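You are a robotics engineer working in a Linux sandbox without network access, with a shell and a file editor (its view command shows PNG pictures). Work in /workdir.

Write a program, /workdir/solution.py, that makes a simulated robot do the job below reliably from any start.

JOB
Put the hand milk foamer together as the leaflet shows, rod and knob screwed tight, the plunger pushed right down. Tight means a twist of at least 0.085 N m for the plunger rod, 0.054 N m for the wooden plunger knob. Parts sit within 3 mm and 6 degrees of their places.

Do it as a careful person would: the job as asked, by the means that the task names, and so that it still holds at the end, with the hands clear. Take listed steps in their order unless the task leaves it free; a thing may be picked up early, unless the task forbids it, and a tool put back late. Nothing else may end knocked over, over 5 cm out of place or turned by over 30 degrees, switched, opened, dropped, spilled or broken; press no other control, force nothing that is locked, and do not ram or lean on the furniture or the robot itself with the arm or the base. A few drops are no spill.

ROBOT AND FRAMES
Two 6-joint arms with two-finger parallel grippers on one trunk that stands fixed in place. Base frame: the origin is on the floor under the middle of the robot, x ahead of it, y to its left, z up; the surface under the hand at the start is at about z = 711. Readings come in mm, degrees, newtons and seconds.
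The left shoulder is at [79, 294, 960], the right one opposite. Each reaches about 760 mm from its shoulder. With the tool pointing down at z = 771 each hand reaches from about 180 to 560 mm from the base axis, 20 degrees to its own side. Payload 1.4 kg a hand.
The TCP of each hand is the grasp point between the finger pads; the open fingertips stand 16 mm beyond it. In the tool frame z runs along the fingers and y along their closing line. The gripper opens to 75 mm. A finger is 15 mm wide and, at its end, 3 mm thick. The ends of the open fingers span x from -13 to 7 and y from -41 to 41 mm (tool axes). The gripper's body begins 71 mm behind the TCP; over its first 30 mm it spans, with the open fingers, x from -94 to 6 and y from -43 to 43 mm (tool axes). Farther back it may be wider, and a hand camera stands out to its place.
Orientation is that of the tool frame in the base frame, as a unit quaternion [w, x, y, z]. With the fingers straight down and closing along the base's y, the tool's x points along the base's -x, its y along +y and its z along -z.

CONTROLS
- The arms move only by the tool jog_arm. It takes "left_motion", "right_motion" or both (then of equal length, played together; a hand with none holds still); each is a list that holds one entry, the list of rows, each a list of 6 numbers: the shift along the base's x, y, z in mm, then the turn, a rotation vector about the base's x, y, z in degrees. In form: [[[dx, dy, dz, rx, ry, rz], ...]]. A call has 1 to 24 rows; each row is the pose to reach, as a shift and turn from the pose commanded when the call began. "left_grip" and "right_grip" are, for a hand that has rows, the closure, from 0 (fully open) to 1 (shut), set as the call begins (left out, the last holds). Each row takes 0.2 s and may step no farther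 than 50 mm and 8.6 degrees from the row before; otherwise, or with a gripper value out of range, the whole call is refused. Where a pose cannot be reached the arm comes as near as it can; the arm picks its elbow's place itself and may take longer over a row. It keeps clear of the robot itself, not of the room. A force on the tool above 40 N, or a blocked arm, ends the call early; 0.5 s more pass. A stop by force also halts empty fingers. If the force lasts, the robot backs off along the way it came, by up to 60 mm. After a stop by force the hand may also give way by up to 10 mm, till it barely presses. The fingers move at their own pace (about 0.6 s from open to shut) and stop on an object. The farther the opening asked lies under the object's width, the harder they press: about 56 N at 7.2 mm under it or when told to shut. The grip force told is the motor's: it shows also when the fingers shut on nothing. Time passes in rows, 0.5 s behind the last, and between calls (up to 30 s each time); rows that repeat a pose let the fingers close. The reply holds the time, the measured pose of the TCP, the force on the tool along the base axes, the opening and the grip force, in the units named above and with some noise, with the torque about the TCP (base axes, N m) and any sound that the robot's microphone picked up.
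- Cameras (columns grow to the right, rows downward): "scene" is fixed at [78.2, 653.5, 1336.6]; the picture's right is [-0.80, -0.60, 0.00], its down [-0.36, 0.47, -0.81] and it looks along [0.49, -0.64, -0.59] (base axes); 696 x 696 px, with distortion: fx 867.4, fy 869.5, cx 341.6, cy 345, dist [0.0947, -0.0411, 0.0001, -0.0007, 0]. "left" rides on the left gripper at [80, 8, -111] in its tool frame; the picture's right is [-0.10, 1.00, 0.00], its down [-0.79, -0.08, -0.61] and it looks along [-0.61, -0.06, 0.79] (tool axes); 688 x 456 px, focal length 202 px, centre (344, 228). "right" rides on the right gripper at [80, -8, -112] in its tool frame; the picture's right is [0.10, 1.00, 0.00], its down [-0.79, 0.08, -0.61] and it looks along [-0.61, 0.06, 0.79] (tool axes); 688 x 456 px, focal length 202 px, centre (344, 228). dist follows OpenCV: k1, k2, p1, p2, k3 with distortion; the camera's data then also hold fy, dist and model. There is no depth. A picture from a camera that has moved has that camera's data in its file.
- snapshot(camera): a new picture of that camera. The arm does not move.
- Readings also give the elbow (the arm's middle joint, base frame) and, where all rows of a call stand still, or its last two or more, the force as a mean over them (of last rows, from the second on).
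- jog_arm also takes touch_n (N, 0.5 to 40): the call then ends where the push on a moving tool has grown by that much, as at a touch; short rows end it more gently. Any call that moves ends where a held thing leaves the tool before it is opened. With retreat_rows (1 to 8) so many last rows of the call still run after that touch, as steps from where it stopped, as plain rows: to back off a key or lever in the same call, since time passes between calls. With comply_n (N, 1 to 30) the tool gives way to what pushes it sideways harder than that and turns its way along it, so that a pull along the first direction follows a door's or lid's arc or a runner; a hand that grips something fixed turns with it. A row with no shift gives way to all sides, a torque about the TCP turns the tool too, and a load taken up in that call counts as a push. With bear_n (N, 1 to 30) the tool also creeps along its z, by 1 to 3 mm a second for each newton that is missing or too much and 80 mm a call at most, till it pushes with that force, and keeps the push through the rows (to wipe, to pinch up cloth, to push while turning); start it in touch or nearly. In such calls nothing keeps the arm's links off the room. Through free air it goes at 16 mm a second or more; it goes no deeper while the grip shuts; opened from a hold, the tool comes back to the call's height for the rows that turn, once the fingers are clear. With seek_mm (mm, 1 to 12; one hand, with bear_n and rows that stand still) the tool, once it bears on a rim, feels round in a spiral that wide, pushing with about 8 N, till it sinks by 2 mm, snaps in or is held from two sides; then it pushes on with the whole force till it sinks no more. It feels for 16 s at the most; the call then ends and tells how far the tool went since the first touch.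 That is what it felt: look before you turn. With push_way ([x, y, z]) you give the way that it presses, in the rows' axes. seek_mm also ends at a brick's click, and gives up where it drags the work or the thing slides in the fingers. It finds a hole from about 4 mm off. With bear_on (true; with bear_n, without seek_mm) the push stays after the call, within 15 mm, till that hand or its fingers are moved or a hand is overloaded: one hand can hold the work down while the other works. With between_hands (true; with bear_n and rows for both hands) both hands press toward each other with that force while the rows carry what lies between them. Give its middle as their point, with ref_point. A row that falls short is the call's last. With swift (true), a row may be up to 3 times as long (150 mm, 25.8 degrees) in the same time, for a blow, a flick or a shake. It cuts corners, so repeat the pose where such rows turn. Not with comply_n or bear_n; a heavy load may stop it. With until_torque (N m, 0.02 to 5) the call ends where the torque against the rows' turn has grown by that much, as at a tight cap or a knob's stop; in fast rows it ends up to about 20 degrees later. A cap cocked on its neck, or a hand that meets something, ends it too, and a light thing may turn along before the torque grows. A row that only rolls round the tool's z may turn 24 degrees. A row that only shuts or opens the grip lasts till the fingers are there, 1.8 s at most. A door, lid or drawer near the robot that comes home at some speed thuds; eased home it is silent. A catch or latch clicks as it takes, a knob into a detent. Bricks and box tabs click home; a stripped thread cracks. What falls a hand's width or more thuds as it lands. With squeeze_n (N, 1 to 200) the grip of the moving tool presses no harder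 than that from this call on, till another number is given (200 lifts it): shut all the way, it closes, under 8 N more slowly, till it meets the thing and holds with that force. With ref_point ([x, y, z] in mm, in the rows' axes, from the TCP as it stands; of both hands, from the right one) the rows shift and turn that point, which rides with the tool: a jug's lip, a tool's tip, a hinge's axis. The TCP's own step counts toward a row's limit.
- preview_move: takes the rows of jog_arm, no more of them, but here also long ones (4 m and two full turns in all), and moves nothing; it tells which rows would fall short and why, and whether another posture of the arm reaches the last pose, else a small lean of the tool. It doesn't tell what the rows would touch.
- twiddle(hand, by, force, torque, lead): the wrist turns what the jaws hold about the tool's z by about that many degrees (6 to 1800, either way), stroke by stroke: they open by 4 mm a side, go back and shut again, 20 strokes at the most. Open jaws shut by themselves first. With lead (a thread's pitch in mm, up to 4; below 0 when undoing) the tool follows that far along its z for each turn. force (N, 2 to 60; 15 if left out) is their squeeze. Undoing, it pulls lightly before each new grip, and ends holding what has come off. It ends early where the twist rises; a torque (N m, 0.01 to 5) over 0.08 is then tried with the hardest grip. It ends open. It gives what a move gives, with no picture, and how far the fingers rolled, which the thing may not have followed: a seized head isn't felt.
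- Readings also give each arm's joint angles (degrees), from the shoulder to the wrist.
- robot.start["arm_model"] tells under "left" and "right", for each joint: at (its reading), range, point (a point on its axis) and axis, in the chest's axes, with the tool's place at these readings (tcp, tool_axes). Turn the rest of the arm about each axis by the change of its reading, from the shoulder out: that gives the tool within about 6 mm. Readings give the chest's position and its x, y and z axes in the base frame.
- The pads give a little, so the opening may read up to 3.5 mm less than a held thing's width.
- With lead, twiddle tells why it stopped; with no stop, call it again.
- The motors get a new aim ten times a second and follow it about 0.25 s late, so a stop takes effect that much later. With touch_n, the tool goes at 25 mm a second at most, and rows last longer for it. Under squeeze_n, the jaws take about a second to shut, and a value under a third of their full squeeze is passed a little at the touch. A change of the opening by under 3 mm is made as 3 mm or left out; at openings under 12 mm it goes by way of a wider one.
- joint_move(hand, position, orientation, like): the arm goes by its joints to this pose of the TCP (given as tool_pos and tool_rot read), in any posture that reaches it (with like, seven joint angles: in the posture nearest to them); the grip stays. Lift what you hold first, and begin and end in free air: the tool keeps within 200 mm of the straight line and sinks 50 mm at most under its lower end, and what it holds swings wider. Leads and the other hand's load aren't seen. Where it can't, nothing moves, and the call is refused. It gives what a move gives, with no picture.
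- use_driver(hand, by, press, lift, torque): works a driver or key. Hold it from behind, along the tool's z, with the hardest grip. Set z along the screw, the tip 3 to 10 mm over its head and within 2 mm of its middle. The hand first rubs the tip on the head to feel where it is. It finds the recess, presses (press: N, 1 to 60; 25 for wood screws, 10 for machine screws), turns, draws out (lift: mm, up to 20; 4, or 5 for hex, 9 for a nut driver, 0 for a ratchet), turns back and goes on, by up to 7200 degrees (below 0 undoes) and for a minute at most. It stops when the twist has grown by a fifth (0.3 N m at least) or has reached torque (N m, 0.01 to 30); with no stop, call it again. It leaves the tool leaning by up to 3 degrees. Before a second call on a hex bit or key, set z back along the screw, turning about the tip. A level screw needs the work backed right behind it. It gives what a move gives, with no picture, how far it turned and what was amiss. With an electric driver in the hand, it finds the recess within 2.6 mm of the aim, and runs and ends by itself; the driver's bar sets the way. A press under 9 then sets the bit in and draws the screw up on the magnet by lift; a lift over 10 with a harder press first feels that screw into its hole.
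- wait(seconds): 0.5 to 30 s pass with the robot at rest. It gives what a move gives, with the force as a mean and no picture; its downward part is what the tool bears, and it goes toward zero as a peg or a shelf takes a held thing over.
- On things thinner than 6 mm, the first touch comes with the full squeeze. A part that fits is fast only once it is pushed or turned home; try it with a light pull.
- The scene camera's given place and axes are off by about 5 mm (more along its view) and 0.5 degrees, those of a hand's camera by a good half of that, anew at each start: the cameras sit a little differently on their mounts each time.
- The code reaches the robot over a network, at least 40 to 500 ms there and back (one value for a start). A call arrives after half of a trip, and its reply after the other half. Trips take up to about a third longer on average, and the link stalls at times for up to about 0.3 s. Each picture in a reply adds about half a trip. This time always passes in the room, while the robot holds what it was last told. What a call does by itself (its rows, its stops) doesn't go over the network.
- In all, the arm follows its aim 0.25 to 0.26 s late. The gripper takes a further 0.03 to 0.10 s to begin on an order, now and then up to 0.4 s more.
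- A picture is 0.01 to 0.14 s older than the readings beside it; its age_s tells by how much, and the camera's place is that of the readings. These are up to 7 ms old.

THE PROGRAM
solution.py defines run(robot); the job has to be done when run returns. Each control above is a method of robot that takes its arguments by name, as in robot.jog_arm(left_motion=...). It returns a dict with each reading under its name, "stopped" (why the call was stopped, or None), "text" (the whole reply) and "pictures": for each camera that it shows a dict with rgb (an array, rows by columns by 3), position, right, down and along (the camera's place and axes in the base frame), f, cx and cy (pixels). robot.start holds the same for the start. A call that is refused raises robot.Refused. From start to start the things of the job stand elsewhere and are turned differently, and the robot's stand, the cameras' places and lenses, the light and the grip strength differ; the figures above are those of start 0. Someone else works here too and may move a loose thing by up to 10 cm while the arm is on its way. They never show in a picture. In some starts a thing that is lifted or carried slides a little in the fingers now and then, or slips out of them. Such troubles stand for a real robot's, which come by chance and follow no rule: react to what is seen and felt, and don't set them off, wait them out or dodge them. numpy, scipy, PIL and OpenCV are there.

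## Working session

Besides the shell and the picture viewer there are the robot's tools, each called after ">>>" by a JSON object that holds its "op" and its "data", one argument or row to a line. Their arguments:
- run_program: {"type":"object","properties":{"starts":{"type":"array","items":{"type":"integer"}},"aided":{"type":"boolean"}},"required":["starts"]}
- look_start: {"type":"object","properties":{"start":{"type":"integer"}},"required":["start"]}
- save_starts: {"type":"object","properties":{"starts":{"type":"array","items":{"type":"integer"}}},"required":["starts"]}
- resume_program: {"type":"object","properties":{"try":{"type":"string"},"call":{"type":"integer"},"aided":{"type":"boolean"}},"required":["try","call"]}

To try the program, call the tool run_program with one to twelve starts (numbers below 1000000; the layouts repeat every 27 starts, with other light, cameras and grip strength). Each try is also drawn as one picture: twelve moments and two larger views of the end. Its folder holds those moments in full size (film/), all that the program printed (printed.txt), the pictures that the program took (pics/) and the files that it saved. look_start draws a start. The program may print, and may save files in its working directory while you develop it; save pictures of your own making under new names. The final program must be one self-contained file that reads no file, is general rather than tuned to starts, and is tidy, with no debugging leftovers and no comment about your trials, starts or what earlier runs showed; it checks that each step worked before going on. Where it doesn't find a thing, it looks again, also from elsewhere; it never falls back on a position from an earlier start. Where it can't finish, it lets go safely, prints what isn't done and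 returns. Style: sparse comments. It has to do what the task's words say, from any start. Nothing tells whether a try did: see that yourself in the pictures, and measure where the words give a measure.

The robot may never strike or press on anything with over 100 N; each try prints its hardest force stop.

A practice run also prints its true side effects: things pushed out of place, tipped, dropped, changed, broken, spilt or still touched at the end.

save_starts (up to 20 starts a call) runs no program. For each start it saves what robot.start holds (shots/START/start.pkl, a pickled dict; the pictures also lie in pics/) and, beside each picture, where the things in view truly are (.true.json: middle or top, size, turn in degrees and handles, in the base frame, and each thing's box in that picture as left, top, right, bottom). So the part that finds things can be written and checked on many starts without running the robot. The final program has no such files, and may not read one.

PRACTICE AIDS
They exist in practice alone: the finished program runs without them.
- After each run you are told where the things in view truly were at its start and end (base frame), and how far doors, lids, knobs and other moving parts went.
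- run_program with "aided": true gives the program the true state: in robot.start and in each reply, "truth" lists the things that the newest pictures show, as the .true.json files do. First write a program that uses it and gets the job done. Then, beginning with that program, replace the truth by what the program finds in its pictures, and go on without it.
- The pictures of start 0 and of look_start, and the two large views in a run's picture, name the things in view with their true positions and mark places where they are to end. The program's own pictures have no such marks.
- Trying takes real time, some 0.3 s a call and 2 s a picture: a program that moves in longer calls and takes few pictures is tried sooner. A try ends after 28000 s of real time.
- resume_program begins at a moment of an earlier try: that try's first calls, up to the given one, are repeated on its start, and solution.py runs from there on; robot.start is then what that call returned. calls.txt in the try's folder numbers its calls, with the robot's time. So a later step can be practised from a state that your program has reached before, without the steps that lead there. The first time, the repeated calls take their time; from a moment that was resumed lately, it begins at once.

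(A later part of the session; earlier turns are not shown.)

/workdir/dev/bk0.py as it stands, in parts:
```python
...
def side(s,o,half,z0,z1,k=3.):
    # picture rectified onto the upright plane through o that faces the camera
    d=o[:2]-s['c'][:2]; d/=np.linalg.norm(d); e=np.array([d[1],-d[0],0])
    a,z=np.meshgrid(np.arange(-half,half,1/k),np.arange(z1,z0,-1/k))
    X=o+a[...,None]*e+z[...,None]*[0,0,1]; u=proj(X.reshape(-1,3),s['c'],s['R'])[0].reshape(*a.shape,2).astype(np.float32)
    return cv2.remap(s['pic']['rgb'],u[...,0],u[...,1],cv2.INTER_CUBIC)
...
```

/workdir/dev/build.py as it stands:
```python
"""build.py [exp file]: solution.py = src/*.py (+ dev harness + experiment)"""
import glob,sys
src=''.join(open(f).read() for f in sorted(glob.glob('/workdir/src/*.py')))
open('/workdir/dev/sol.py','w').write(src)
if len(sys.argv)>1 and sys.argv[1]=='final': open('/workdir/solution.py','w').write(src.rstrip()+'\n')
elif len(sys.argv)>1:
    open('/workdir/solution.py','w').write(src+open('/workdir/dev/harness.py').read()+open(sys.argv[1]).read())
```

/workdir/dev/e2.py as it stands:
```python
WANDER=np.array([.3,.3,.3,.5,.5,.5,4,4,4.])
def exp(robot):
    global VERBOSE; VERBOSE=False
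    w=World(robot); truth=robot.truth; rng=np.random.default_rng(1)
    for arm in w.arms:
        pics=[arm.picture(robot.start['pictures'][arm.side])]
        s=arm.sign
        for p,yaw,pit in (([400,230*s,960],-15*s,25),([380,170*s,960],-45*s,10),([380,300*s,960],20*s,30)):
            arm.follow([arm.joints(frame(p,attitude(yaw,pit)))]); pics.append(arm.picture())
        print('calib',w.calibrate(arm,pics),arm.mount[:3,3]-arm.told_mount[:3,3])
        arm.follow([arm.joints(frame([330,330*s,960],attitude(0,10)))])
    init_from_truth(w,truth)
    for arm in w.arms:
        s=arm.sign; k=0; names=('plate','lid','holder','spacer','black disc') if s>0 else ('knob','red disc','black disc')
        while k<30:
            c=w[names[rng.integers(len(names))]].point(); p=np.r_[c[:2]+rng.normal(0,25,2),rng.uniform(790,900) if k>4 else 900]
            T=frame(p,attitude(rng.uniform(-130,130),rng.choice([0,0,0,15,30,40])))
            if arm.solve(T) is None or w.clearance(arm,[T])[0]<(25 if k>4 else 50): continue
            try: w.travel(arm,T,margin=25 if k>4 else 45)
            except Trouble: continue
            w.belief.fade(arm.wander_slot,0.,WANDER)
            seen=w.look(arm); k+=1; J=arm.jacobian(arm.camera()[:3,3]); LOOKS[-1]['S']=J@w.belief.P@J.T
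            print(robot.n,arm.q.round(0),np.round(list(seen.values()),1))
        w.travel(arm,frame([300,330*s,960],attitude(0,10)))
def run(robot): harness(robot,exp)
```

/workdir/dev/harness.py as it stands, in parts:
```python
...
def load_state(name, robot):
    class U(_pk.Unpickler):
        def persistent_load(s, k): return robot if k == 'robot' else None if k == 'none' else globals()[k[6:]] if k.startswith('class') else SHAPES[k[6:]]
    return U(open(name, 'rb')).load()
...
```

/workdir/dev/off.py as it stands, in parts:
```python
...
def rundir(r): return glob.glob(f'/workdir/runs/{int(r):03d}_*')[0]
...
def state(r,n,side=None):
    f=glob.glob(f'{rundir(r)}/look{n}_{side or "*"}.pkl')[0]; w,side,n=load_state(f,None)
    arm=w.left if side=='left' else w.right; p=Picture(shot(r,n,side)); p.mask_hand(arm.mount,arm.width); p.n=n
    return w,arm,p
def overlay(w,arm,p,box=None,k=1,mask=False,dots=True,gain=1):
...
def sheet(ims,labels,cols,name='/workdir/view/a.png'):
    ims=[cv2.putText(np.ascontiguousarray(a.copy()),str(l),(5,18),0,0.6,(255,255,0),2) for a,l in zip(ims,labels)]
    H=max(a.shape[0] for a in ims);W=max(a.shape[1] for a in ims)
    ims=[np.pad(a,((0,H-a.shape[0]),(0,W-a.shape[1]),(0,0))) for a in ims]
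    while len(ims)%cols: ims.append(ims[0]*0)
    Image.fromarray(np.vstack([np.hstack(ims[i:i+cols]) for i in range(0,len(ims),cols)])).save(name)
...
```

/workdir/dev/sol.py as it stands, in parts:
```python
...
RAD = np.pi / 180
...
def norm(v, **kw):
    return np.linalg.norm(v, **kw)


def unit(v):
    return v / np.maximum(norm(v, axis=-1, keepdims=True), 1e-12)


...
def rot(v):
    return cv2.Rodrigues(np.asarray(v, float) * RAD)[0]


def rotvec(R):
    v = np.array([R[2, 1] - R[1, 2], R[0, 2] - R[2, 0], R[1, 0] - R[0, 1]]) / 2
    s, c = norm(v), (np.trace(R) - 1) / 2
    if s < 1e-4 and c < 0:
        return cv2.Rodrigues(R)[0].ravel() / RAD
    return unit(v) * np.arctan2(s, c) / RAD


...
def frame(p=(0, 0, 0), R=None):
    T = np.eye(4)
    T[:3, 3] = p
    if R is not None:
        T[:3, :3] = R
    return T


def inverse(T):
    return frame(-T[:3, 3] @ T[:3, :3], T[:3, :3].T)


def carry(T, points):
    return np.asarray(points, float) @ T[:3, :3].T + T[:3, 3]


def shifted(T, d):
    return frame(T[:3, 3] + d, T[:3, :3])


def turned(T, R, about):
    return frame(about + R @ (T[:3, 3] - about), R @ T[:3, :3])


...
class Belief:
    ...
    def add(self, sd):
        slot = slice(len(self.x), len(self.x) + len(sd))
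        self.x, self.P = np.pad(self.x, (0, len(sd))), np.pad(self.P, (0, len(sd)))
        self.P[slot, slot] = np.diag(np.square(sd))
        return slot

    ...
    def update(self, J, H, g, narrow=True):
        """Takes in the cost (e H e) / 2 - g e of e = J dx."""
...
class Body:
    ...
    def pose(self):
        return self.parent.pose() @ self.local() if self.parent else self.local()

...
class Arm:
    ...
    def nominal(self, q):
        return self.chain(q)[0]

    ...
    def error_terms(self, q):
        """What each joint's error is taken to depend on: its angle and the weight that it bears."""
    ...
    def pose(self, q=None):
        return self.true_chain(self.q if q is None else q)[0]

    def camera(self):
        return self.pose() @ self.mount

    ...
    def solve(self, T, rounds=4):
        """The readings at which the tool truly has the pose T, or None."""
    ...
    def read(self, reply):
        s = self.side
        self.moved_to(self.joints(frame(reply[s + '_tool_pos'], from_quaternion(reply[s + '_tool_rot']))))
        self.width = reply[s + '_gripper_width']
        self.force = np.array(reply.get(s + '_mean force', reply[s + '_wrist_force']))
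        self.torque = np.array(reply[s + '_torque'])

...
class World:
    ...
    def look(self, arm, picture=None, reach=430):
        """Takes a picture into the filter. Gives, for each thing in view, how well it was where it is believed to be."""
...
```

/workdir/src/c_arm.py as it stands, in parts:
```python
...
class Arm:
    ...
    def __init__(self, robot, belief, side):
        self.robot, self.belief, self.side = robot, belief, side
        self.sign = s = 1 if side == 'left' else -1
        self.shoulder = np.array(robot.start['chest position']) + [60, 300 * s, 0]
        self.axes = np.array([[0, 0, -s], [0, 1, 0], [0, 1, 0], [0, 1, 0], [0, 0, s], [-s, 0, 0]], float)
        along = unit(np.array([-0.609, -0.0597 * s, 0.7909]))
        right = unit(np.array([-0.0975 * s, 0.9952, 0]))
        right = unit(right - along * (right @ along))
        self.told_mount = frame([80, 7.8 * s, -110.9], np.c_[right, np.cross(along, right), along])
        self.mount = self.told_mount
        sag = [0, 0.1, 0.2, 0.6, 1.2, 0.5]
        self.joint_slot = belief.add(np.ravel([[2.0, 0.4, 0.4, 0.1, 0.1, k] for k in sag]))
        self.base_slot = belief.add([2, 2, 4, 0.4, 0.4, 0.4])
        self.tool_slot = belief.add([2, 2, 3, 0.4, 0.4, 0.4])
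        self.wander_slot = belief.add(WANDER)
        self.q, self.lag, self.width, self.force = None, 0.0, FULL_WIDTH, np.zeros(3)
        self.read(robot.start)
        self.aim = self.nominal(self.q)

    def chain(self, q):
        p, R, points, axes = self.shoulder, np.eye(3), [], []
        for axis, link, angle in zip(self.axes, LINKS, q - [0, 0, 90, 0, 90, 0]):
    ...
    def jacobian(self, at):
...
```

```bash
cd /workdir; head -16 runs/009_start8/printed.txt | cut -c1-150; cat > dev/kfit.py <<'E'
exec(open('/workdir/dev/off.py').read().split("if __name__")[0])
from scipy.optimize import least_squares
log,L=_pk.load(open(rundir(sys.argv[1])+'/log.pkl','rb')); w,_,_=load_state(glob.glob(rundir(sys.argv[1])+'/look*')[0],None)
for arm in w.arms:
    D=[l for l in L if l['side']==arm.side and sum(v>.7 for v in l['seen'].values())>=3]
    for l in D: l['t']=arm.error_terms(l['q']); l['T']=l['cam']@inverse(l['mount'])
    print(arm.side,len(D),'sd',np.median([np.sqrt(np.diag(l['S'])) for l in D],0))
    def res(x):
        o=[]
        for l in D:
            q=l['q']+(l['t']*x[:36].reshape(6,6).T).sum(1)+[l['lag']*x[48],0,0,0,0,0]+x[49:55]*np.tanh(l['t'][:,5]/.05)
            T=shifted(turned(np.eye(4),rot(x[39:42]),arm.shoulder),x[36:39])@arm.nominal(q)@frame(x[42:45],rot(x[45:48]))@l['mount']
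            A=rot([0,0,arm.sign*l['q'][0]])
            o.append(np.r_[A@(l['cam'][:3,3]-T[:3,3]),4*A@rotvec(l['cam'][:3,:3]@T[:3,:3].T)])
        return np.array(o)
    G=dict(o=range(6),s=range(6,18),h=range(18,30),g=range(30,36),b=range(36,39),B=range(39,42),t=range(42,45),T=range(45,48),l=[48],k=range(49,55))
    for name in 'o ol olt oltb oltbg oltbk oltbs oltbTB oltbTBg oltbTBs oltbTBsgk oltbTBsgkh'.split():
        I=[i for c in name for i in G[c]]
        def full(y): x=np.zeros(55); x[I]=y; return x
        r=least_squares(lambda y:np.r_[res(full(y)).ravel(),.05*y],np.zeros(len(I)),loss='soft_l1',max_nfev=12); x=full(r.x); e=res(x)
        print(name,np.sqrt((e**2).mean(0))/[1,1,1,4,4,4],*([f'{c}{x[list(G[c])]}' for c in name] if len(name)<10 else []))
E
python3 dev/kfit.py 9
```

```text
calib 0.9166666666666666 [ 2.82  0.06 -0.6 ]
calib 0.925 [ 3.44 -1.66 -4.2 ]
16 [  5.  27.  90.  63.  90. -18.] [0.5 0.2 0.3 0.4 0.4 0.6]
18 [35. 49. 56. 82. 88. 23.] [0.8 0.8 0.9 0.7 0.9 0.9 1.  0.9 0.6 0.9 0.7]
20 [ 27.  22. 101.  27.  71. -24.] [0.9 1.  0.9 1.  1.  0.7 0.7]
22 [ 30.  43.  65.  73. 101.  67.] [0.7 0.8 0.9 0.9 0.9 0.9 0.9 0.3 0.6]
25 [  9.  62.  32.  81.  60. -68.] [0.1 0.2 0.1 0.2 0.4 0.4 0.1 0.4]
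28 [ 49.  40.  99.  47. 128.  88.] [0.8 0.8 0.9 0.9 0.8 0.9 0.8 0.4 0.8]
30 [  3.  13. 132.  18. 107.  36.] [0.8 0.7 0.7 0.2 0.7]
32 [ 42.  52.  72.  76. 115. 116.] [0.8 0.9 1.  0.8 0.  1.  1.  0.4 0.6]
35 [19. 48. 77. 62. 88. -7.] [0.7 0.8 0.9 0.  0.9 1.  0.5 0.7]
37 [ -5.  27. 100.  58.  73. -83.] [0.6 0.9 0.  0.8 0.6 0.7]
39 [ 22.  50.  83.  20.  64. -33.] [0.9 0.9 0.8 0.9 1.  1.  0.4 0.6]
41 [ 34.  31. 102.  24.  95.  13.] [0.8 0.9 0.  0.9 0.9 1.  1.  0.4 0.8 0.6]
43 [ 12.  51.  53.  77. 102.  71.] [0.5 0.9 0.  0.5 0.6]
45 [ 35.  33.  95.  34.  70. -35.] [0.9 0.9 0.9 1.  1.  0.6]
left 25 sd [0.41 0.35 0.32 0.06 0.09 0.06]
o [5.13 7.22 3.86 0.3  0.49 0.2 ] o[ 2.21 -5.55  8.25 -9.33  2.2   1.51]
ol [5.14 6.98 3.86 0.3  0.5  0.24] o[ 2.22 -5.54  8.24 -9.32  2.21  1.52] l[-0.44]
olt [5.06 5.33 3.97 0.27 0.46 0.26] o[ 2.12 -4.94  7.43 -9.13  2.2   1.39] l[-0.55] t[ 4.73 -0.58 -2.54]
oltb [1.68 1.55 2.21 0.19 0.31 0.17] o[ 1.58 -1.88  2.11 -6.88  2.16  0.86] l[-0.1] t[ 3.24 -0.1  -1.43] b[-18.88   3.42  -0.44]
oltbg [0.65 0.6  0.62 0.1  0.16 0.11] o[ 1.13 -0.73 -0.56 -6.54  2.09  0.4 ] l[0.61] t[ 2.09  0.   -0.6 ] b[-28.69   4.01   4.25] g[0.   0.1  0.08 0.32 0.57 0.  ]
oltbk [0.72 0.7  0.82 0.11 0.2  0.12] o[ 1.18  0.27 -0.21 -6.71  2.09  0.45] l[0.73] t[ 2.05 -0.09 -0.74] b[-29.42   4.78   6.11] k[-0.    0.27 -0.21  0.11  0.13  0.  ]
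oltbs [0.59 0.54 0.71 0.1  0.16 0.11] o[ 0.99 -1.09 -0.08 -6.86  2.23  0.43] l[0.45] t[ 2.09  0.07 -1.23] b[-28.53   3.86   3.19] s[-0.16  0.84 -0.18 -0.05 -0.16 -0.07  0.22  0.81  0.48  0.74  0.35 -0.01]
oltbTB [0.89 0.49 0.83 0.13 0.18 0.12] o[ 0.66 -0.84  0.28 -6.69  1.57  0.51] l[0.6] t[ 1.73 -0.44 -2.33] b[-26.47   5.29   0.84] T[-0.11  0.15 -0.14] B[ 0.66  0.16 -0.66]
oltbTBg [1.96 1.86 0.6  0.16 0.32 0.12] o[ 0.88 -5.66  4.27 -6.53  1.72  0.52] l[-0.09] t[ 3.07  0.03 -0.1 ] b[-16.39   4.01  -1.11] T[-0.27 -0.23 -0.54] B[ 0.43  0.11 -0.88] g[-0.    0.34 -0.47  0.9   1.36  0.  ]
oltbTBs [3.   1.79 1.2  0.24 0.5  0.53] o[ 0.72 -2.28  3.55 -4.14  1.32  0.51] l[0.66] t[2.44 0.37 0.59] b[-6.44  1.36 -1.14] T[-0.41 -0.42 -0.8 ] B[ 0.38 -0.04 -0.72] s[ 2.2  -0.15  2.12 -3.52  0.35  0.07 -0.32 -2.85  0.92 -1.37  1.28 -0.03]
oltbTBsgk [0.5  0.41 0.25 0.07 0.11 0.07] o[ 0.73 -0.36  0.29 -7.95  1.94  0.23] l[0.42] t[ 1.58 -0.03 -1.34] b[-28.79   4.53   3.3 ] T[-0.08 -0.1  -0.21] B[ 0.48 -0.05 -0.72] s[-0.36 -0.63 -0.73  1.17 -0.36 -0.05 -0.19  0.18  0.3   1.09  0.36  0.1 ] g[ 0.    0.11 -0.07  0.72  0.11 -0.  ] k[ 0.   -0.36  0.29 -0.08  0.03  0.  ]
oltbTBsgkh [0.61 0.45 0.51 0.07 0.11 0.13]
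right 28 sd [0.45 0.39 0.37 0.07 0.09 0.05]
o [2.93 1.93 1.35 0.32 0.22 0.17] o[-0.73  1.78 -2.83  4.26  0.38 -3.5 ]
ol [2.92 1.89 1.34 0.32 0.22 0.16] o[-0.7   1.78 -2.82  4.26  0.38 -3.49] l[0.59]
olt [1.7  1.43 1.37 0.36 0.27 0.18] o[-0.92  2.49 -2.96  3.64  0.35 -3.72] l[0.84] t[ 1.79  0.95 -5.04]
oltb [0.52 0.34 0.45 0.21 0.16 0.09] o[ 0.23  0.48 -0.01  2.83  0.55 -2.61] l[0.57] t[ 2.19  0.04 -2.58] b[12.67 -0.65  0.61]
oltbg [0.47 0.3  0.35 0.21 0.15 0.08] o[ 0.24 -0.58  0.44  3.14  0.55 -2.6 ] l[0.52] t[ 2.27 -0.02 -2.31] b[13.5  -0.09 -2.  ] g[-0.    0.07 -0.1   0.44  0.02  0.  ]
oltbk [0.52 0.34 0.45 0.21 0.16 0.09] o[ 0.23  0.24 -0.    2.9   0.55 -2.61] l[0.57] t[ 2.2   0.04 -2.58] b[12.68 -0.64  0.63] k[-0.    0.24 -0.   -0.08  0.01  0.  ]
oltbs [1.24 1.46 0.8  0.3  0.3  0.17] o[-0.29  0.95 -1.25  2.28  0.14 -3.26] l[0.52] t[ 0.54  0.2  -0.94] b[2.19 0.47 0.79] s[-0.34  0.66 -1.28  1.33  0.31 -0.01 -0.15  0.6  -0.74  1.17  0.06 -0.25]
oltbTB [0.5  0.31 0.39 0.13 0.14 0.07] o[ 0.07  0.71 -0.09  3.03  0.37 -1.61] l[0.53] t[ 1.71 -0.71 -2.77] b[12.48 -0.18  0.45] T[-0.05 -0.24 -1.07] B[ 0.02 -0.23  0.07]
oltbTBg [1.52 1.06 1.06 0.27 0.29 0.09] o[-0.41  1.51 -0.44  4.13  0.12 -1.9 ] l[0.52] t[ 0.8  -0.27 -1.04] b[2.38 0.84 0.78] T[-0.11 -0.38 -1.69] B[-0.42  0.11 -0.41] g[-0.   -0.01 -0.5   0.59  0.22  0.  ]
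oltbTBs [0.39 0.29 0.27 0.05 0.12 0.05] o[-0.43 -0.36  0.22  3.18  0.19 -1.66] l[0.55] t[ 1.58 -0.73 -1.69] b[12.99  0.06 -1.25] T[-0.02 -0.35 -1.1 ] B[ 0.05 -0.37 -0.44] s[ 0.69  0.83 -0.53  0.08  0.09  0.06  0.74  0.52 -0.14  0.53  0.63  0.11]
oltbTBsgk [0.34 0.3  0.29 0.04 0.12 0.05] o[-0.23 -0.45  0.32  2.83  0.06 -1.65] l[0.53] t[ 1.6  -0.74 -1.27] b[12.61 -0.54  0.04] T[-0.02 -0.36 -1.08] B[ 0.06 -0.3  -0.23] s[ 0.38 -0.71 -0.51  0.89  0.26  0.06  0.51  0.39 -0.33  0.49  0.53  0.12] g[-0.    0.2  -0.14  0.85 -0.28  0.  ] k[-0.   -0.45  0.32 -0.48  0.11  0.  ]
oltbTBsgkh [0.33 0.27 0.29 0.04 0.13 0.05]
```

```bash
cd /workdir; python3 - <<'E'
s=open('src/c_arm.py').read()
s=s.replace("belief.add([2, 2, 4, 0.4, 0.4, 0.4])","belief.add([30, 30, 30, 0.4, 0.4, 0.4])")
s=s.replace("np.ravel([[2.0, 0.4, 0.4, 0.1, 0.1, k] for k in sag])","np.ravel([[o, 0.4, 0.4, 0.1, 0.1, k] for o, k in zip(offset, sag)])")
s=s.replace("sag = [0, 0.1, 0.2, 0.6, 1.2, 0.5]","offset, sag = [0.7, 0.7, 0.7, 4, 2, 2], [0, 0.1, 0.2, 0.6, 0.6, 0.3]")
s=s.replace("belief.add([2, 2, 3, 0.4, 0.4, 0.4])","belief.add([2, 1, 3, 0.4, 0.4, 0.7])")
s=s.replace("""        self.aim = self.nominal(self.q)

    def chain""","""        self.aim = self.nominal(self.q)
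        belief.update(self.jacobian(self.aim[:3, 3])[:3], np.eye(3) / 7 ** 2, np.zeros(3))

    def chain""")
open('src/c_arm.py','w').write(s)
s=open('dev/e2.py').read()
s=s.replace("            print(robot.n,arm.q.round(0),np.round(list(seen.values()),1))\n","            if np.median(list(seen.values()) or [1])<.6: print(robot.n,arm.q.round(0),np.round(list(seen.values()),1))\n").replace("[.3,.3,.3,.5,.5,.5,4,4,4.]","[.2,.2,.2,.4,.4,.4,2.5,2.5,2.5]")
open('dev/e2.py','w').write(s)
E
python3 dev/build.py dev/e2.py
```

```text
(no output)
```

>>> {"op": "run_program", "data": {
  "starts": [2,10,16,19],
  "aided": true
}}

```text
start 2: the program ran to its end; ended at 379 s after 157 calls; force stops 0; side effects: none; picture: runs/010_start2/film.png
truly, at the start (base frame, mm): copper beaker holder middle [538.0, 85.0, 758.0], turned 172.0 degrees; foamer beaker middle [560.0, 194.0, 768.0], turned -95.0 degrees; plunger foot plate middle [433.0, 84.0, 729.0], turned -92.0 degrees; black mesh disc middle [475.0, -85.0, 735.0], turned -91.0 degrees; blue spacer middle [409.0, -133.0, 716.0], turned -97.0 degrees; red mesh disc middle [473.0, -177.0, 735.0], turned -91.0 degrees; copper foamer lid middle [443.0, 183.0, 724.0], turned -123.0 degrees; plunger rod middle [600.0, -99.0, 783.0], turned -113.0 degrees; wooden plunger knob middle [491.0, -269.0, 723.0], turned -62.0 degrees; disc rest middle [474.0, -131.0, 726.0], turned -91.0 degrees; pebble middle [574.0, -219.0, 798.0], turned -61.0 degrees; pebble middle [588.0, -200.0, 797.0], turned -4.0 degrees; pebble middle [574.0, -242.0, 798.0], turned 42.0 degrees; bamboo plant middle [630.0, -237.0, 1018.0], turned -80.0 degrees; pebble middle [610.0, -193.0, 798.0], turned -12.0 degrees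; pebble middle [588.0, -260.0, 797.0], turned -70.0 degrees
truly, at the end (base frame, mm): copper beaker holder middle [538.0, 85.0, 758.0], turned 172.0 degrees; foamer beaker middle [560.0, 194.0, 768.0], turned -95.0 degrees; plunger foot plate middle [433.0, 84.0, 729.0], turned -92.0 degrees; black mesh disc middle [475.0, -85.0, 735.0], turned -91.0 degrees; blue spacer middle [409.0, -133.0, 716.0], turned -97.0 degrees; red mesh disc middle [473.0, -177.0, 735.0], turned -91.0 degrees; copper foamer lid middle [443.0, 183.0, 724.0], turned -123.0 degrees; plunger rod middle [600.0, -99.0, 783.0], turned -113.0 degrees; wooden plunger knob middle [491.0, -269.0, 723.0], turned -62.0 degrees; pebble middle [574.0, -242.0, 798.0], turned 42.0 degrees; pebble middle [574.0, -219.0, 798.0], turned -61.0 degrees; pebble middle [588.0, -260.0, 797.0], turned -70.0 degrees; bamboo plant middle [630.0, -237.0, 1018.0], turned -80.0 degrees; pebble middle [588.0, -200.0, 797.0], turned -4.0 degrees; pebble middle [610.0, -268.0, 797.0], turned -75.0 degrees; disc rest middle [474.0, -131.0, 726.0], turned -91.0 degrees
calib 0.9 [-4.49 -1.83  4.5 ]
calib 0.9333333333333333 [-5.64 -1.14  1.62]
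22 [ 33.  48.  59.  60. 125.  70.] [0.6 0.7 0.5 0.6]
24 [ 15.  32.  82.  66.  87. 101.] [0.5 0.9 0.5 0.6 0.5]
46 [25. 44. 66. 70. 86. 85.] [0.5 0.9 0.8 0.9 0.6 0.5 0.3]
68 [ 24.  30.  90.  59. 116.  87.] [0.6 0.7 0.3 0.5]
real 302 sim 378.8 calls 157

start 10: the program ran to its end; ended at 397 s after 153 calls; force stops 0; side effects: none; picture: runs/010_start10/film.png
truly, at the start (base frame, mm): copper beaker holder middle [533.0, 55.0, 758.0], turned 88.0 degrees; foamer beaker middle [539.0, 181.0, 768.0], turned 62.0 degrees; plunger foot plate middle [405.0, 88.0, 729.0], turned -90.0 degrees; black mesh disc middle [410.0, 15.0, 735.0], turned -96.0 degrees; blue spacer middle [385.0, 143.0, 716.0], turned 59.0 degrees; red mesh disc middle [401.0, -77.0, 735.0], turned -96.0 degrees; copper foamer lid middle [430.0, 219.0, 724.0], turned 28.0 degrees; plunger rod middle [531.0, -51.0, 783.0], turned -73.0 degrees; wooden plunger knob middle [421.0, -179.0, 723.0], turned 63.0 degrees; disc rest middle [406.0, -31.0, 726.0], turned -96.0 degrees; pebble middle [524.0, -169.0, 798.0], turned -61.0 degrees; pebble middle [538.0, -150.0, 797.0], turned -4.0 degrees; pebble middle [524.0, -192.0, 798.0], turned 42.0 degrees; bamboo plant middle [580.0, -187.0, 1018.0], turned -80.0 degrees; pebble middle [560.0, -143.0, 798.0], turned -12.0 degrees; pebble middle [538.0, -210.0, 797.0], turned -70.0 degrees
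truly, at the end (base frame, mm): copper beaker holder middle [533.0, 55.0, 758.0], turned 88.0 degrees; foamer beaker middle [539.0, 181.0, 768.0], turned 62.0 degrees; plunger foot plate middle [405.0, 88.0, 729.0], turned -90.0 degrees; black mesh disc middle [410.0, 15.0, 735.0], turned -96.0 degrees; blue spacer middle [385.0, 143.0, 716.0], turned 59.0 degrees; red mesh disc middle [401.0, -77.0, 735.0], turned -96.0 degrees; copper foamer lid middle [430.0, 219.0, 724.0], turned 28.0 degrees; plunger rod middle [531.0, -51.0, 783.0], turned -73.0 degrees; wooden plunger knob middle [421.0, -179.0, 723.0], turned 63.0 degrees; disc rest middle [406.0, -31.0, 726.0], turned -96.0 degrees; rod stand middle [531.0, -51.0, 722.0], turned -73.0 degrees; pebble middle [538.0, -150.0, 797.0], turned -4.0 degrees; pebble middle [560.0, -143.0, 798.0], turned -12.0 degrees; pebble middle [524.0, -169.0, 798.0], turned -61.0 degrees; pebble middle [582.0, -150.0, 798.0], turned -73.0 degrees; pebble middle [524.0, -192.0, 798.0], turned 42.0 degrees
calib 0.9166666666666666 [0.31 0.13 2.42]
calib 0.925 [1.07 0.43 3.18]
Traceback (most recent call last):
  File "solution.py", line 913, in harness
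    try: f(tap)
         ~^^^^^
  File "solution.py", line 939, in exp
    w.travel(arm,frame([300,330*s,960],attitude(0,10)))
    ~~~~~~~~^^^^^^^^^^^^^^^^^^^^^^^^^^^^^^^^^^^^^^^^^^^
  File "solution.py", line 824, in travel
    raise Trouble(f'there is no clear way for the {arm.side} hand')
<run_path>.Trouble: there is no clear way for the right hand

real 309 sim 395.8 calls 153

start 16: the program ran to its end; ended at 419 s after 157 calls; force stops 0; side effects: none; picture: runs/010_start16/film.png
truly, at the start (base frame, mm): copper beaker holder middle [531.0, 51.0, 758.0], turned -125.0 degrees; foamer beaker middle [536.0, 228.0, 768.0], turned -63.0 degrees; plunger foot plate middle [416.0, 111.0, 729.0], turned 87.0 degrees; black mesh disc middle [399.0, -74.0, 735.0], turned -84.0 degrees; blue spacer middle [454.0, 164.0, 716.0], turned 105.0 degrees; red mesh disc middle [408.0, -166.0, 735.0], turned -84.0 degrees; copper foamer lid middle [409.0, 242.0, 724.0], turned -9.0 degrees; plunger rod middle [516.0, -57.0, 783.0], turned -77.0 degrees; wooden plunger knob middle [377.0, -270.0, 723.0], turned -25.0 degrees; pebble middle [538.0, -210.0, 797.0], turned -70.0 degrees; pebble middle [560.0, -217.0, 797.0], turned -75.0 degrees; pebble middle [524.0, -192.0, 798.0], turned 42.0 degrees; pebble middle [582.0, -210.0, 798.0], turned -47.0 degrees; bamboo plant middle [580.0, -187.0, 1018.0], turned -80.0 degrees; pebble middle [524.0, -168.0, 798.0], turned -61.0 degrees; pebble middle [596.0, -192.0, 798.0], turned 54.0 degrees
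truly, at the end (base frame, mm): copper beaker holder middle [531.0, 51.0, 758.0], turned -125.0 degrees; foamer beaker middle [536.0, 228.0, 768.0], turned -63.0 degrees; plunger foot plate middle [467.0, 89.0, 729.0], turned 86.0 degrees; black mesh disc middle [399.0, -74.0, 735.0], turned -84.0 degrees; blue spacer middle [454.0, 164.0, 716.0], turned 105.0 degrees; red mesh disc middle [408.0, -166.0, 735.0], turned -84.0 degrees; copper foamer lid middle [409.0, 242.0, 724.0], turned -9.0 degrees; plunger rod middle [516.0, -57.0, 783.0], turned -77.0 degrees; wooden plunger knob middle [377.0, -270.0, 723.0], turned -25.0 degrees; pebble middle [524.0, -192.0, 798.0], turned 42.0 degrees; pebble middle [538.0, -210.0, 797.0], turned -70.0 degrees; pebble middle [524.0, -168.0, 798.0], turned -61.0 degrees; pebble middle [560.0, -217.0, 797.0], turned -75.0 degrees; bamboo plant middle [580.0, -187.0, 1018.0], turned -80.0 degrees; disc rest middle [404.0, -120.0, 726.0], turned -84.0 degrees; pebble middle [538.0, -150.0, 797.0], turned -4.0 degrees
calib 0.9 [-2.91 -0.01  0.87]
calib 0.95 [-3.65  2.    2.49]
22 [ 8. 42. 67. 72. 90. 38.] [0.4 0.8 0.4 0.8 0.8 0.3 0.6 0.4]
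28 [ 21.  36.  80.  59. 104.  65.] [0.4 0.8 0.3 0.6 0.9 0.4 0.4]
31 [  12.   39.   94.   53.   60. -101.] [0.6 0.2 0.1 0.7 0.6 0.2 0.2 0.3]
37 [ 23.  25.  98.  58.  89. -93.] [0.5 0.7 0.5 0.7 0.6 0.2]
42 [14. 42. 73. 65. 90. 52.] [0.4 0.9 0.3 0.7 0.7 0.4 0.6 0.4]
44 [ 28.  51.  57.  74.  89. -16.] [0.5 0.8 0.5 0.8 0.7 0.6 0.8 0.6 0.6 0.4]
48 [ 18.  26. 100.  56.  89. -81.] [0.5 0.7 0.4 0.9 0.3]
60 [20. 42. 80. 59. 89. 91.] [0.5 0.9 0.3 0.6 0.8 0.4 0.3]
62 [ 16.  43.  69.  70.  90. -16.] [0.5 0.8 0.5 0.8 0.7 0.3]
66 [19. 34. 80. 67. 89. 83.] [0.5 0.9 0.5 0.7 0.8 0.4 0.7 0.3]
72 [24. 40. 74. 67. 89. 81.] [0.5 1.  0.  0.8 0.9 0.3 0.4 0.3]
80 [ 39.  40.  94.  51. 128.  93.] [0.7 0.7 0.  0.6 0.4 0.3]
real 310 sim 418.5 calls 157

start 19: the program ran to its end; ended at 365 s after 153 calls; force stops 0; side effects: none; picture: runs/010_start19/film.png
truly, at the start (base frame, mm): copper beaker holder middle [576.0, 56.0, 758.0], turned -16.0 degrees; foamer beaker middle [572.0, 219.0, 768.0], turned 118.0 degrees; plunger foot plate middle [441.0, 99.0, 729.0], turned -90.0 degrees; black mesh disc middle [456.0, -52.0, 735.0], turned -86.0 degrees; blue spacer middle [384.0, -168.0, 716.0], turned 138.0 degrees; red mesh disc middle [462.0, -143.0, 735.0], turned -86.0 degrees; copper foamer lid middle [471.0, 196.0, 724.0], turned 79.0 degrees; plunger rod middle [549.0, -36.0, 783.0], turned -112.0 degrees; wooden plunger knob middle [395.0, -219.0, 723.0], turned -106.0 degrees; disc rest middle [459.0, -97.0, 726.0], turned -86.0 degrees; pebble middle [574.0, -192.0, 798.0], turned 42.0 degrees; pebble middle [588.0, -150.0, 797.0], turned -4.0 degrees; bamboo plant middle [630.0, -187.0, 1018.0], turned -80.0 degrees; pebble middle [588.0, -210.0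, 797.0], turned -70.0 degrees; pebble middle [610.0, -143.0, 798.0], turned -12.0 degrees; rod stand middle [549.0, -36.0, 722.0], turned -112.0 degrees
truly, at the end (base frame, mm): copper beaker holder middle [576.0, 56.0, 758.0], turned -16.0 degrees; foamer beaker middle [572.0, 219.0, 768.0], turned 118.0 degrees; plunger foot plate middle [438.0, 22.0, 729.0], turned -91.0 degrees; black mesh disc middle [456.0, -52.0, 735.0], turned -86.0 degrees; blue spacer middle [384.0, -168.0, 716.0], turned 138.0 degrees; red mesh disc middle [462.0, -143.0, 735.0], turned -86.0 degrees; copper foamer lid middle [471.0, 196.0, 724.0], turned 79.0 degrees; plunger rod middle [549.0, -36.0, 783.0], turned -112.0 degrees; wooden plunger knob middle [395.0, -219.0, 723.0], turned -106.0 degrees; bamboo plant middle [630.0, -187.0, 1018.0], turned -80.0 degrees; disc rest middle [459.0, -97.0, 726.0], turned -86.0 degrees; pebble middle [588.0, -150.0, 797.0], turned -4.0 degrees; pebble middle [632.0, -210.0, 798.0], turned -47.0 degrees; pebble middle [610.0, -143.0, 798.0], turned -12.0 degrees; pebble middle [646.0, -192.0, 798.0], turned 54.0 degrees; pebble middle [632.0, -150.0, 798.0], turned -73.0 degrees
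calib 0.925 [-4.05 -1.23  2.82]
calib 0.9333333333333333 [ 1.61 -1.76  1.54]
37 [22. 36. 82. 61. 88. 76.] [0.6 0.9 0.  0.9 0.9 0.6 0.5 0.4]
real 288 sim 365.2 calls 153
```

```bash
cd /workdir; sed -i "s|^def rundir(r): .*|def rundir(r): return glob.glob('/workdir/runs/%03d_start%s'%(int(str(r).split(':')[0]),(str(r).split(':')+['*'])[1]))[0]|" dev/off.py; python3 dev/off.py 10:16 22,28,37,42
```

```text
  look[22] l holde:0.42 lid:0.85 plate:0.35 stand:0.84 space:0.76 handl:0.34 rod:0.61 beake:0.38
  look[28] l holde:0.42 lid:0.84 plate:0.33 stand:0.61 space:0.89 handl:0.36 beake:0.35
  look[37] l holde:0.53 lid:0.65 plate:0.46 space:0.74 handl:0.57 beake:0.24
  look[42] l holde:0.43 lid:0.90 plate:0.29 stand:0.66 space:0.72 handl:0.40 rod:0.59 beake:0.38
```

View /workdir/view/a.png

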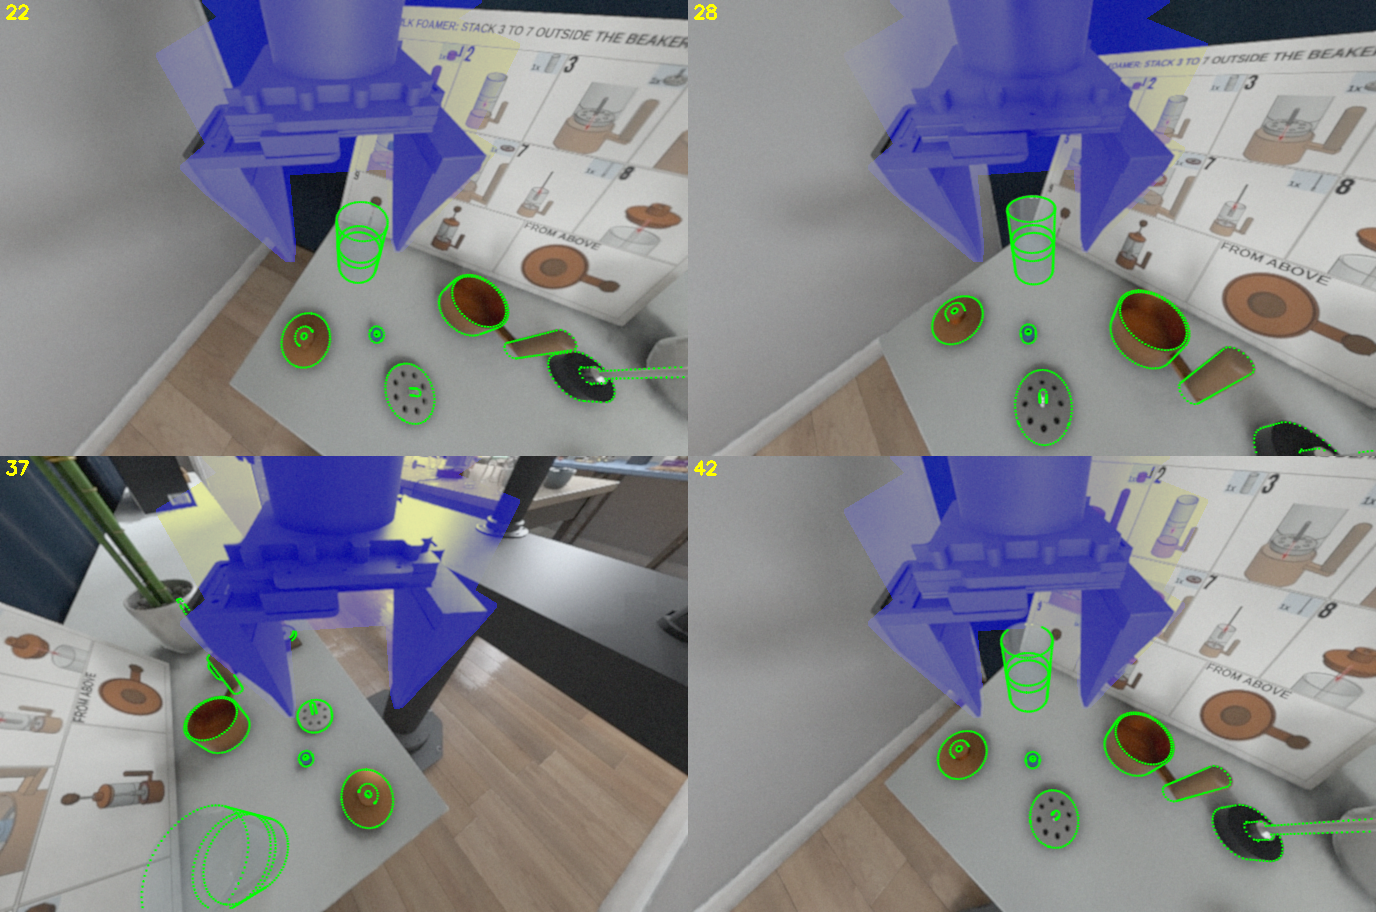

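```bash
cd /workdir; cat > dev/kfit.py <<'E'
exec(open('/workdir/dev/off.py').read().split("if __name__")[0])
from scipy.optimize import minimize
from scipy.linalg import block_diag,cho_factor,cho_solve
sets=[]
for r in sys.argv[1:]:
  log,L=_pk.load(open(rundir(r)+'/log.pkl','rb')); w,_,_=load_state(sorted(glob.glob(rundir(r)+'/look*'),key=os.path.getmtime)[-1],None)
  for arm in w.arms:
    D=[l for l in L if l['side']==arm.side and sum(v>.65 for v in l['seen'].values())>=3]
    w.belief.x[arm.wander_slot]=0; arm.lag=0; x=w.belief.x
    st=_pk.load(open(f"/workdir/shots/{rundir(r).split('start')[1]}/start.pkl",'rb')); q0=np.delete(st[arm.side+'_joint angles'],2)
    print(r,arm.side[0],len(D),'off',x[arm.joint_slot][::6],'base',x[arm.base_slot],'tool',x[arm.tool_slot],'err0',arm.pose(q0)[:3,3]-arm.nominal(q0)[:3,3])
    Y=[];F={};N=[];E=[]
    for l in D:
        arm.q=l['q']; c=arm.camera(); J=arm.jacobian(c[:3,3]); each=J[:,arm.wander_slot][:,:6]; t=arm.error_terms(l['q']); a=l['q']*RAD
        y=np.r_[l['cam'][:3,3]-c[:3,3],rotvec(l['cam'][:3,:3]@c[:3,:3].T)]
        Jj=J[:,arm.joint_slot]; xj=x[arm.joint_slot].copy(); xj[::6]=0; y+=Jj@xj+J[:,arm.tool_slot]@x[arm.tool_slot]+J[:,arm.base_slot][:,3:]@x[arm.base_slot][3:]
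        prev=[e for e in log if e[0]<l['n'] and e[1]=='jog_arm'][-1]
        f=dict(off=each,base=J[:,arm.base_slot][:,:3],baseR=J[:,arm.base_slot][:,3:],toolx=J[:,arm.tool_slot][:,:1],tooly=J[:,arm.tool_slot][:,1:2],toolz=J[:,arm.tool_slot][:,2:3],toolR=J[:,arm.tool_slot][:,3:5],toolRz=J[:,arm.tool_slot][:,5:])
        for k in(1,2,3,4): f[f'h{k}']=np.c_[each*np.sin(k*a),each*np.cos(k*a)]
        for j in range(1,6): f[f'g{j+1}']=each[:,j:j+1]*t[j,5]
        for j in range(3,6): f[f'k{j+1}']=each[:,j:j+1]*np.tanh(t[j,5]/.03)
        f['lag']=each[:,:1]*l['lag']
        T,P,A=arm.chain(l['q']); f['len']=np.r_[np.c_[unit(P[2]-P[1]),unit(P[3]-P[2]),unit(P[4]-P[3])],np.zeros((3,3))]
        tw=[]
        for j in(1,2,3,4):
            u=unit(np.cross(A[j],A[j]+[.3,.5,.7])) if 0 else unit((P[j+1]-P[j]) if j<4 else T[:3,2]); 
            for d in(u,np.cross(u,A[j])): tw.append(np.r_[RAD*np.cross(d,c[:3,3]-P[j]),d])
        f['twist']=np.array(tw).T
        for k in f: F.setdefault(k,[]).append(f[k])
        Y.append(y);N.append(l['S']);E.append(each)
    K={k:np.vstack(v) for k,v in F.items()}; sets.append((np.concatenate(Y),K,block_diag(*N),E))
names=list(sets[0][1])+[f'n{j}' for j in range(1,7)]+['nt','nr','nS']
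KK=[]
for y,K,N,E in sets:
    KK.append([v@v.T for v in K.values()]+[block_diag(*[np.outer(e[:,j],e[:,j]) for e in E]) for j in range(6)]+[np.diag(np.tile([1,1,1,0,0,0.],len(E))),np.diag(np.tile([0,0,0,1,1,1.],len(E))),N])
def nll(p):
    s=np.exp(2*p); o=0; g=0*p
    for (y,*_),Ks in zip(sets,KK):
        C=sum(a*k for a,k in zip(s,Ks)); c=cho_factor(C); Ci=cho_solve(c,np.eye(len(y))); a=Ci@y; o+=.5*y@a+np.log(np.diag(c[0])).sum(); W=Ci-np.outer(a,a)
        g+=np.array([(W*k).sum() for k in Ks])*s
    return o,g
r=minimize(nll,np.log(np.full(len(names),.3)),jac=True,method='L-BFGS-B',bounds=[(-6,3)]*len(names)); s=np.exp(r.x)
print(r.fun,{k:round(float(v),2) for k,v in zip(names,s)})
for (y,K,N,E),Ks in zip(sets,KK):
    a=np.linalg.solve(sum(v*v*k for v,k in zip(s,Ks)),y)
    print(*[f'{k}{s[i]**2*K[k].T@a}' for i,k in enumerate(K) if k[0] in'gkl' and s[i]>.03 or k[:4]=='tool'])
E
python3 dev/kfit.py 9 10:2 10:10 10:16 10:19
```

```text
9 l 26 off [ 1.82 -3.07  3.6  -7.1   1.76  0.96] base [-12.07   2.02  -1.93   0.2   -0.25   0.23] tool [ 2.48  0.57 -0.99 -0.25 -0.16 -0.06] err0 [-1.92 -2.8  -1.7 ]
9 r 28 off [-0.33  1.46 -1.27  3.16  0.12 -2.99] base [ 5.73 -0.34  2.67 -0.13 -0.28  0.01] tool [ 0.8   0.22 -1.84 -0.11 -0.29 -0.12] err0 [ 1.55 -8.87  3.78]
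10:2 l 24 off [ 0.58  0.18 -0.06  1.3   3.26  1.44] base [ 3.26 -1.73  0.37  0.1  -0.39 -0.14] tool [ 0.85 -0.33 -0.09  0.28 -0.13 -0.07] err0 [-0.34  3.38  1.13]
10:2 r 29 off [0.26 0.19 0.14 0.94 1.28 2.  ] base [ 5.91 -2.27  0.78 -0.13 -0.61  0.19] tool [ 1.08  0.25 -2.01  0.19 -0.13  0.15] err0 [ 0.32 -4.3   1.06]
10:10 l 30 off [-0.5  -0.06  0.06 -1.89 -2.43  0.38] base [-8.26  3.22  2.23  0.28 -0.3   0.13] tool [ 1.49 -0.05 -1.93 -0.06 -0.23 -0.02] err0 [-2.72 -0.93  3.64]
10:10 r 30 off [ 0.36 -0.01  0.02  0.09  1.79  0.26] base [ 1.16  0.55  0.65 -0.27 -0.39  0.07] tool [ 1.48  0.06 -1.55  0.13  0.12  0.02] err0 [-0.04 -1.26  0.31]
10:16 l 23 off [ 0.01  0.29 -0.1  -1.13  0.19  2.61] base [-5.82  3.95  3.87  0.32 -0.69  0.03] tool [ 2.42 -0.53 -2.69 -0.05 -0.17 -0.14] err0 [-3.2  -1.25  5.46]
10:16 r 26 off [-0.18 -0.02  0.17 -0.63 -1.66 -1.65] base [-1.55 -2.56  0.07 -0.2  -0.64 -0.1 ] tool [ 1.4  -0.18 -1.66  0.22 -0.07 -0.13] err0 [-1.38 -2.51  1.72]
10:19 l 27 off [ 0.25  0.07 -0.1   1.75  1.24 -1.11] base [ 5.06 -1.34 -0.9   0.28 -0.55 -0.03] tool [ 1.21 -0.12 -0.57 -0.07 -0.1   0.19] err0 [-1.4   3.71  1.57]
10:19 r 29 off [ 0.18  0.04  0.12  0.97  1.07 -0.79] base [ 5.1   0.61  0.55 -0.18 -0.43  0.08] tool [ 1.47  0.01 -1.69  0.06 -0.11 -0.08] err0 [-0.65 -3.78  1.12]
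-1524.1374623850272 {'off': 0.7, 'base': 3.48, 'baseR': 0.61, 'toolx': 1.53, 'tooly': 0.18, 'toolz': 1.64, 'toolR': 0.18, 'toolRz': 0.01, 'h1': 0.05, 'h2': 0.02, 'h3': 0.0, 'h4': 0.02, 'g2': 0.05, 'g3': 0.02, 'g4': 0.42, 'g5': 0.73, 'g6': 0.3, 'k4': 0.06, 'k5': 0.06, 'k6': 0.3, 'lag': 0.45, 'len': 0.95, 'twist': 0.03, 'n1': 0.05, 'n2': 0.02, 'n3': 0.0, 'n4': 0.04, 'n5': 0.0, 'n6': 0.0, 'nt': 0.15, 'nr': 0.01, 'nS': 0.83}
toolx[1.57] tooly[-0.03] toolz[-1.4] toolR[-0.05 -0.11] toolRz[0.] g2[0.07] g4[0.58] g5[0.56] g6[-0.] k4[-0.03] k5[0.04] k6[-0.] lag[0.39] len[-1.89 -1.28 -0.09]
toolx[1.6] tooly[0.07] toolz[-1.74] toolR[-0.   -0.35] toolRz[-0.] g2[0.03] g4[0.3] g5[0.74] g6[-0.] k4[-0.01] k5[0.08] k6[-0.] lag[0.48] len[ 0.58 -0.47 -0.88]
toolx[1.07] tooly[-0.2] toolz[0.19] toolR[ 0.3  -0.19] toolRz[0.] g2[0.02] g4[0.4] g5[0.82] g6[0.] k4[0.07] k5[0.07] k6[0.] lag[0.47] len[-0.04  0.41 -0.09]
toolx[1.21] tooly[0.12] toolz[-1.2] toolR[ 0.19 -0.19] toolRz[-0.] g2[0.04] g4[0.45] g5[0.83] g6[-0.] k4[0.01] k5[0.02] k6[-0.] lag[0.33] len[0.67 0.34 0.39]
toolx[1.51] tooly[0.] toolz[-2.1] toolR[-0.04 -0.31] toolRz[0.] g2[0.05] g4[0.4] g5[0.89] g6[0.] k4[0.03] k5[0.02] k6[0.] lag[0.35] len[0.21 0.45 0.98]
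toolx[1.62] tooly[0.] toolz[-0.62] toolR[0.13 0.06] toolRz[-0.] g2[0.05] g4[0.32] g5[0.58] g6[-0.] k4[0.08] k5[0.06] k6[-0.] lag[0.28] len[1.09 1.26 0.02]
toolx[2.36] tooly[-0.35] toolz[-2.48] toolR[-0.04 -0.26] toolRz[0.] g2[0.04] g4[0.13] g5[0.47] g6[-0.] k4[0.04] k5[0.05] k6[-0.] lag[0.54] len[2.58 0.91 0.61]
toolx[1.34] tooly[-0.07] toolz[-1.72] toolR[ 0.17 -0.11] toolRz[0.] g2[0.02] g4[0.42] g5[0.72] g6[0.] k4[0.02] k5[0.02] k6[0.] lag[0.46] len[ 0.07 -0.2  -0.43]
toolx[1.06] tooly[-0.23] toolz[-0.98] toolR[-0.07 -0.16] toolRz[0.] g2[0.05] g4[0.47] g5[0.81] g6[0.] k4[0.07] k5[0.07] k6[0.] lag[0.65] len[-0.86 -0.26  0.15]
toolx[1.5] tooly[-0.11] toolz[-1.92] toolR[ 0.11 -0.21] toolRz[0.] g2[0.04] g4[0.47] g5[0.58] g6[-0.] k4[0.02] k5[0.05] k6[-0.] lag[0.34] len[ 0.59 -0.32  0.12]
```

```bash
cd /workdir; cat > /tmp/a.py <<'E'
exec(open('/workdir/dev/off.py').read().split("if __name__")[0])
VERBOSE=False
ims=[];lab=[];ims2=[]
for r in ('9','10:2','10:10','10:16','10:19'):
    log,L=_pk.load(open(rundir(r)+'/log.pkl','rb')); c=[]
    for l in L:
        X=carry(inverse(l['cam'])@l['poses']['beaker'],[0,0,57]); u=X[:2]/X[2]*202+[344,228]
        if 'beaker' in l['seen'] and 60<u[0]<630 and 60<u[1]<190 and X[2]>0: c.append((norm(u-[344,150])+norm(X),l['n'],u,X[2]))
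    _,n,u,z=min(c); w,arm,p=state(r,n); w.look(arm,p); h=int(80*202/z); box=(int(u[0])-h,int(u[1])-h,int(u[0])+h,int(u[1])+h)
    g=p.tone; lap=cv2.Laplacian(g,-1); print(r,n,z,'noise',np.median(np.abs(lap),axis=(0,1))*1.48/20**.5,'tint noise',np.median(np.abs(lap[...,2]-lap[...,0]))*1.48/20**.5, p.rgb[200,344])
    t=p.tone.copy(); p.tone=(t-120)*2.5+90; ims.append(overlay(w,arm,p,box,135/h,dots=False)[::-1,::-1]); lab.append(r)
    ti=cv2.GaussianBlur(t[...,2]-t[...,0],(0,0),1.2); p.tone=np.dstack([(ti-np.median(ti[box[1]:box[3],box[0]:box[2]] if min(box)>0 else ti))*14+100]*3); ims2.append(overlay(w,arm,p,box,135/h,dots=False)[::-1,::-1])
sheet(ims+ims2,lab*2,5)
E
python3 /tmp/a.py
```

```text
9 37 224.1458054608524 noise [1.47 1.49 1.52] tint noise 0.7973334 [128 131 122]
10:2 22 258.93448063750793 noise [0.54 0.56 0.58] tint noise 0.40334213 [199 185 162]
10:10 33 223.55252074202096 noise [0.95 0.96 0.96] tint noise 0.57441133 [70 35 11]
10:16 33 207.72358034568418 noise [1.56 1.54 1.54] tint noise 0.89923346 [48 21  7]
10:19 83 254.33794726573674 noise [0.45 0.5  0.54] tint noise 0.40242183 [121 107 101]
```

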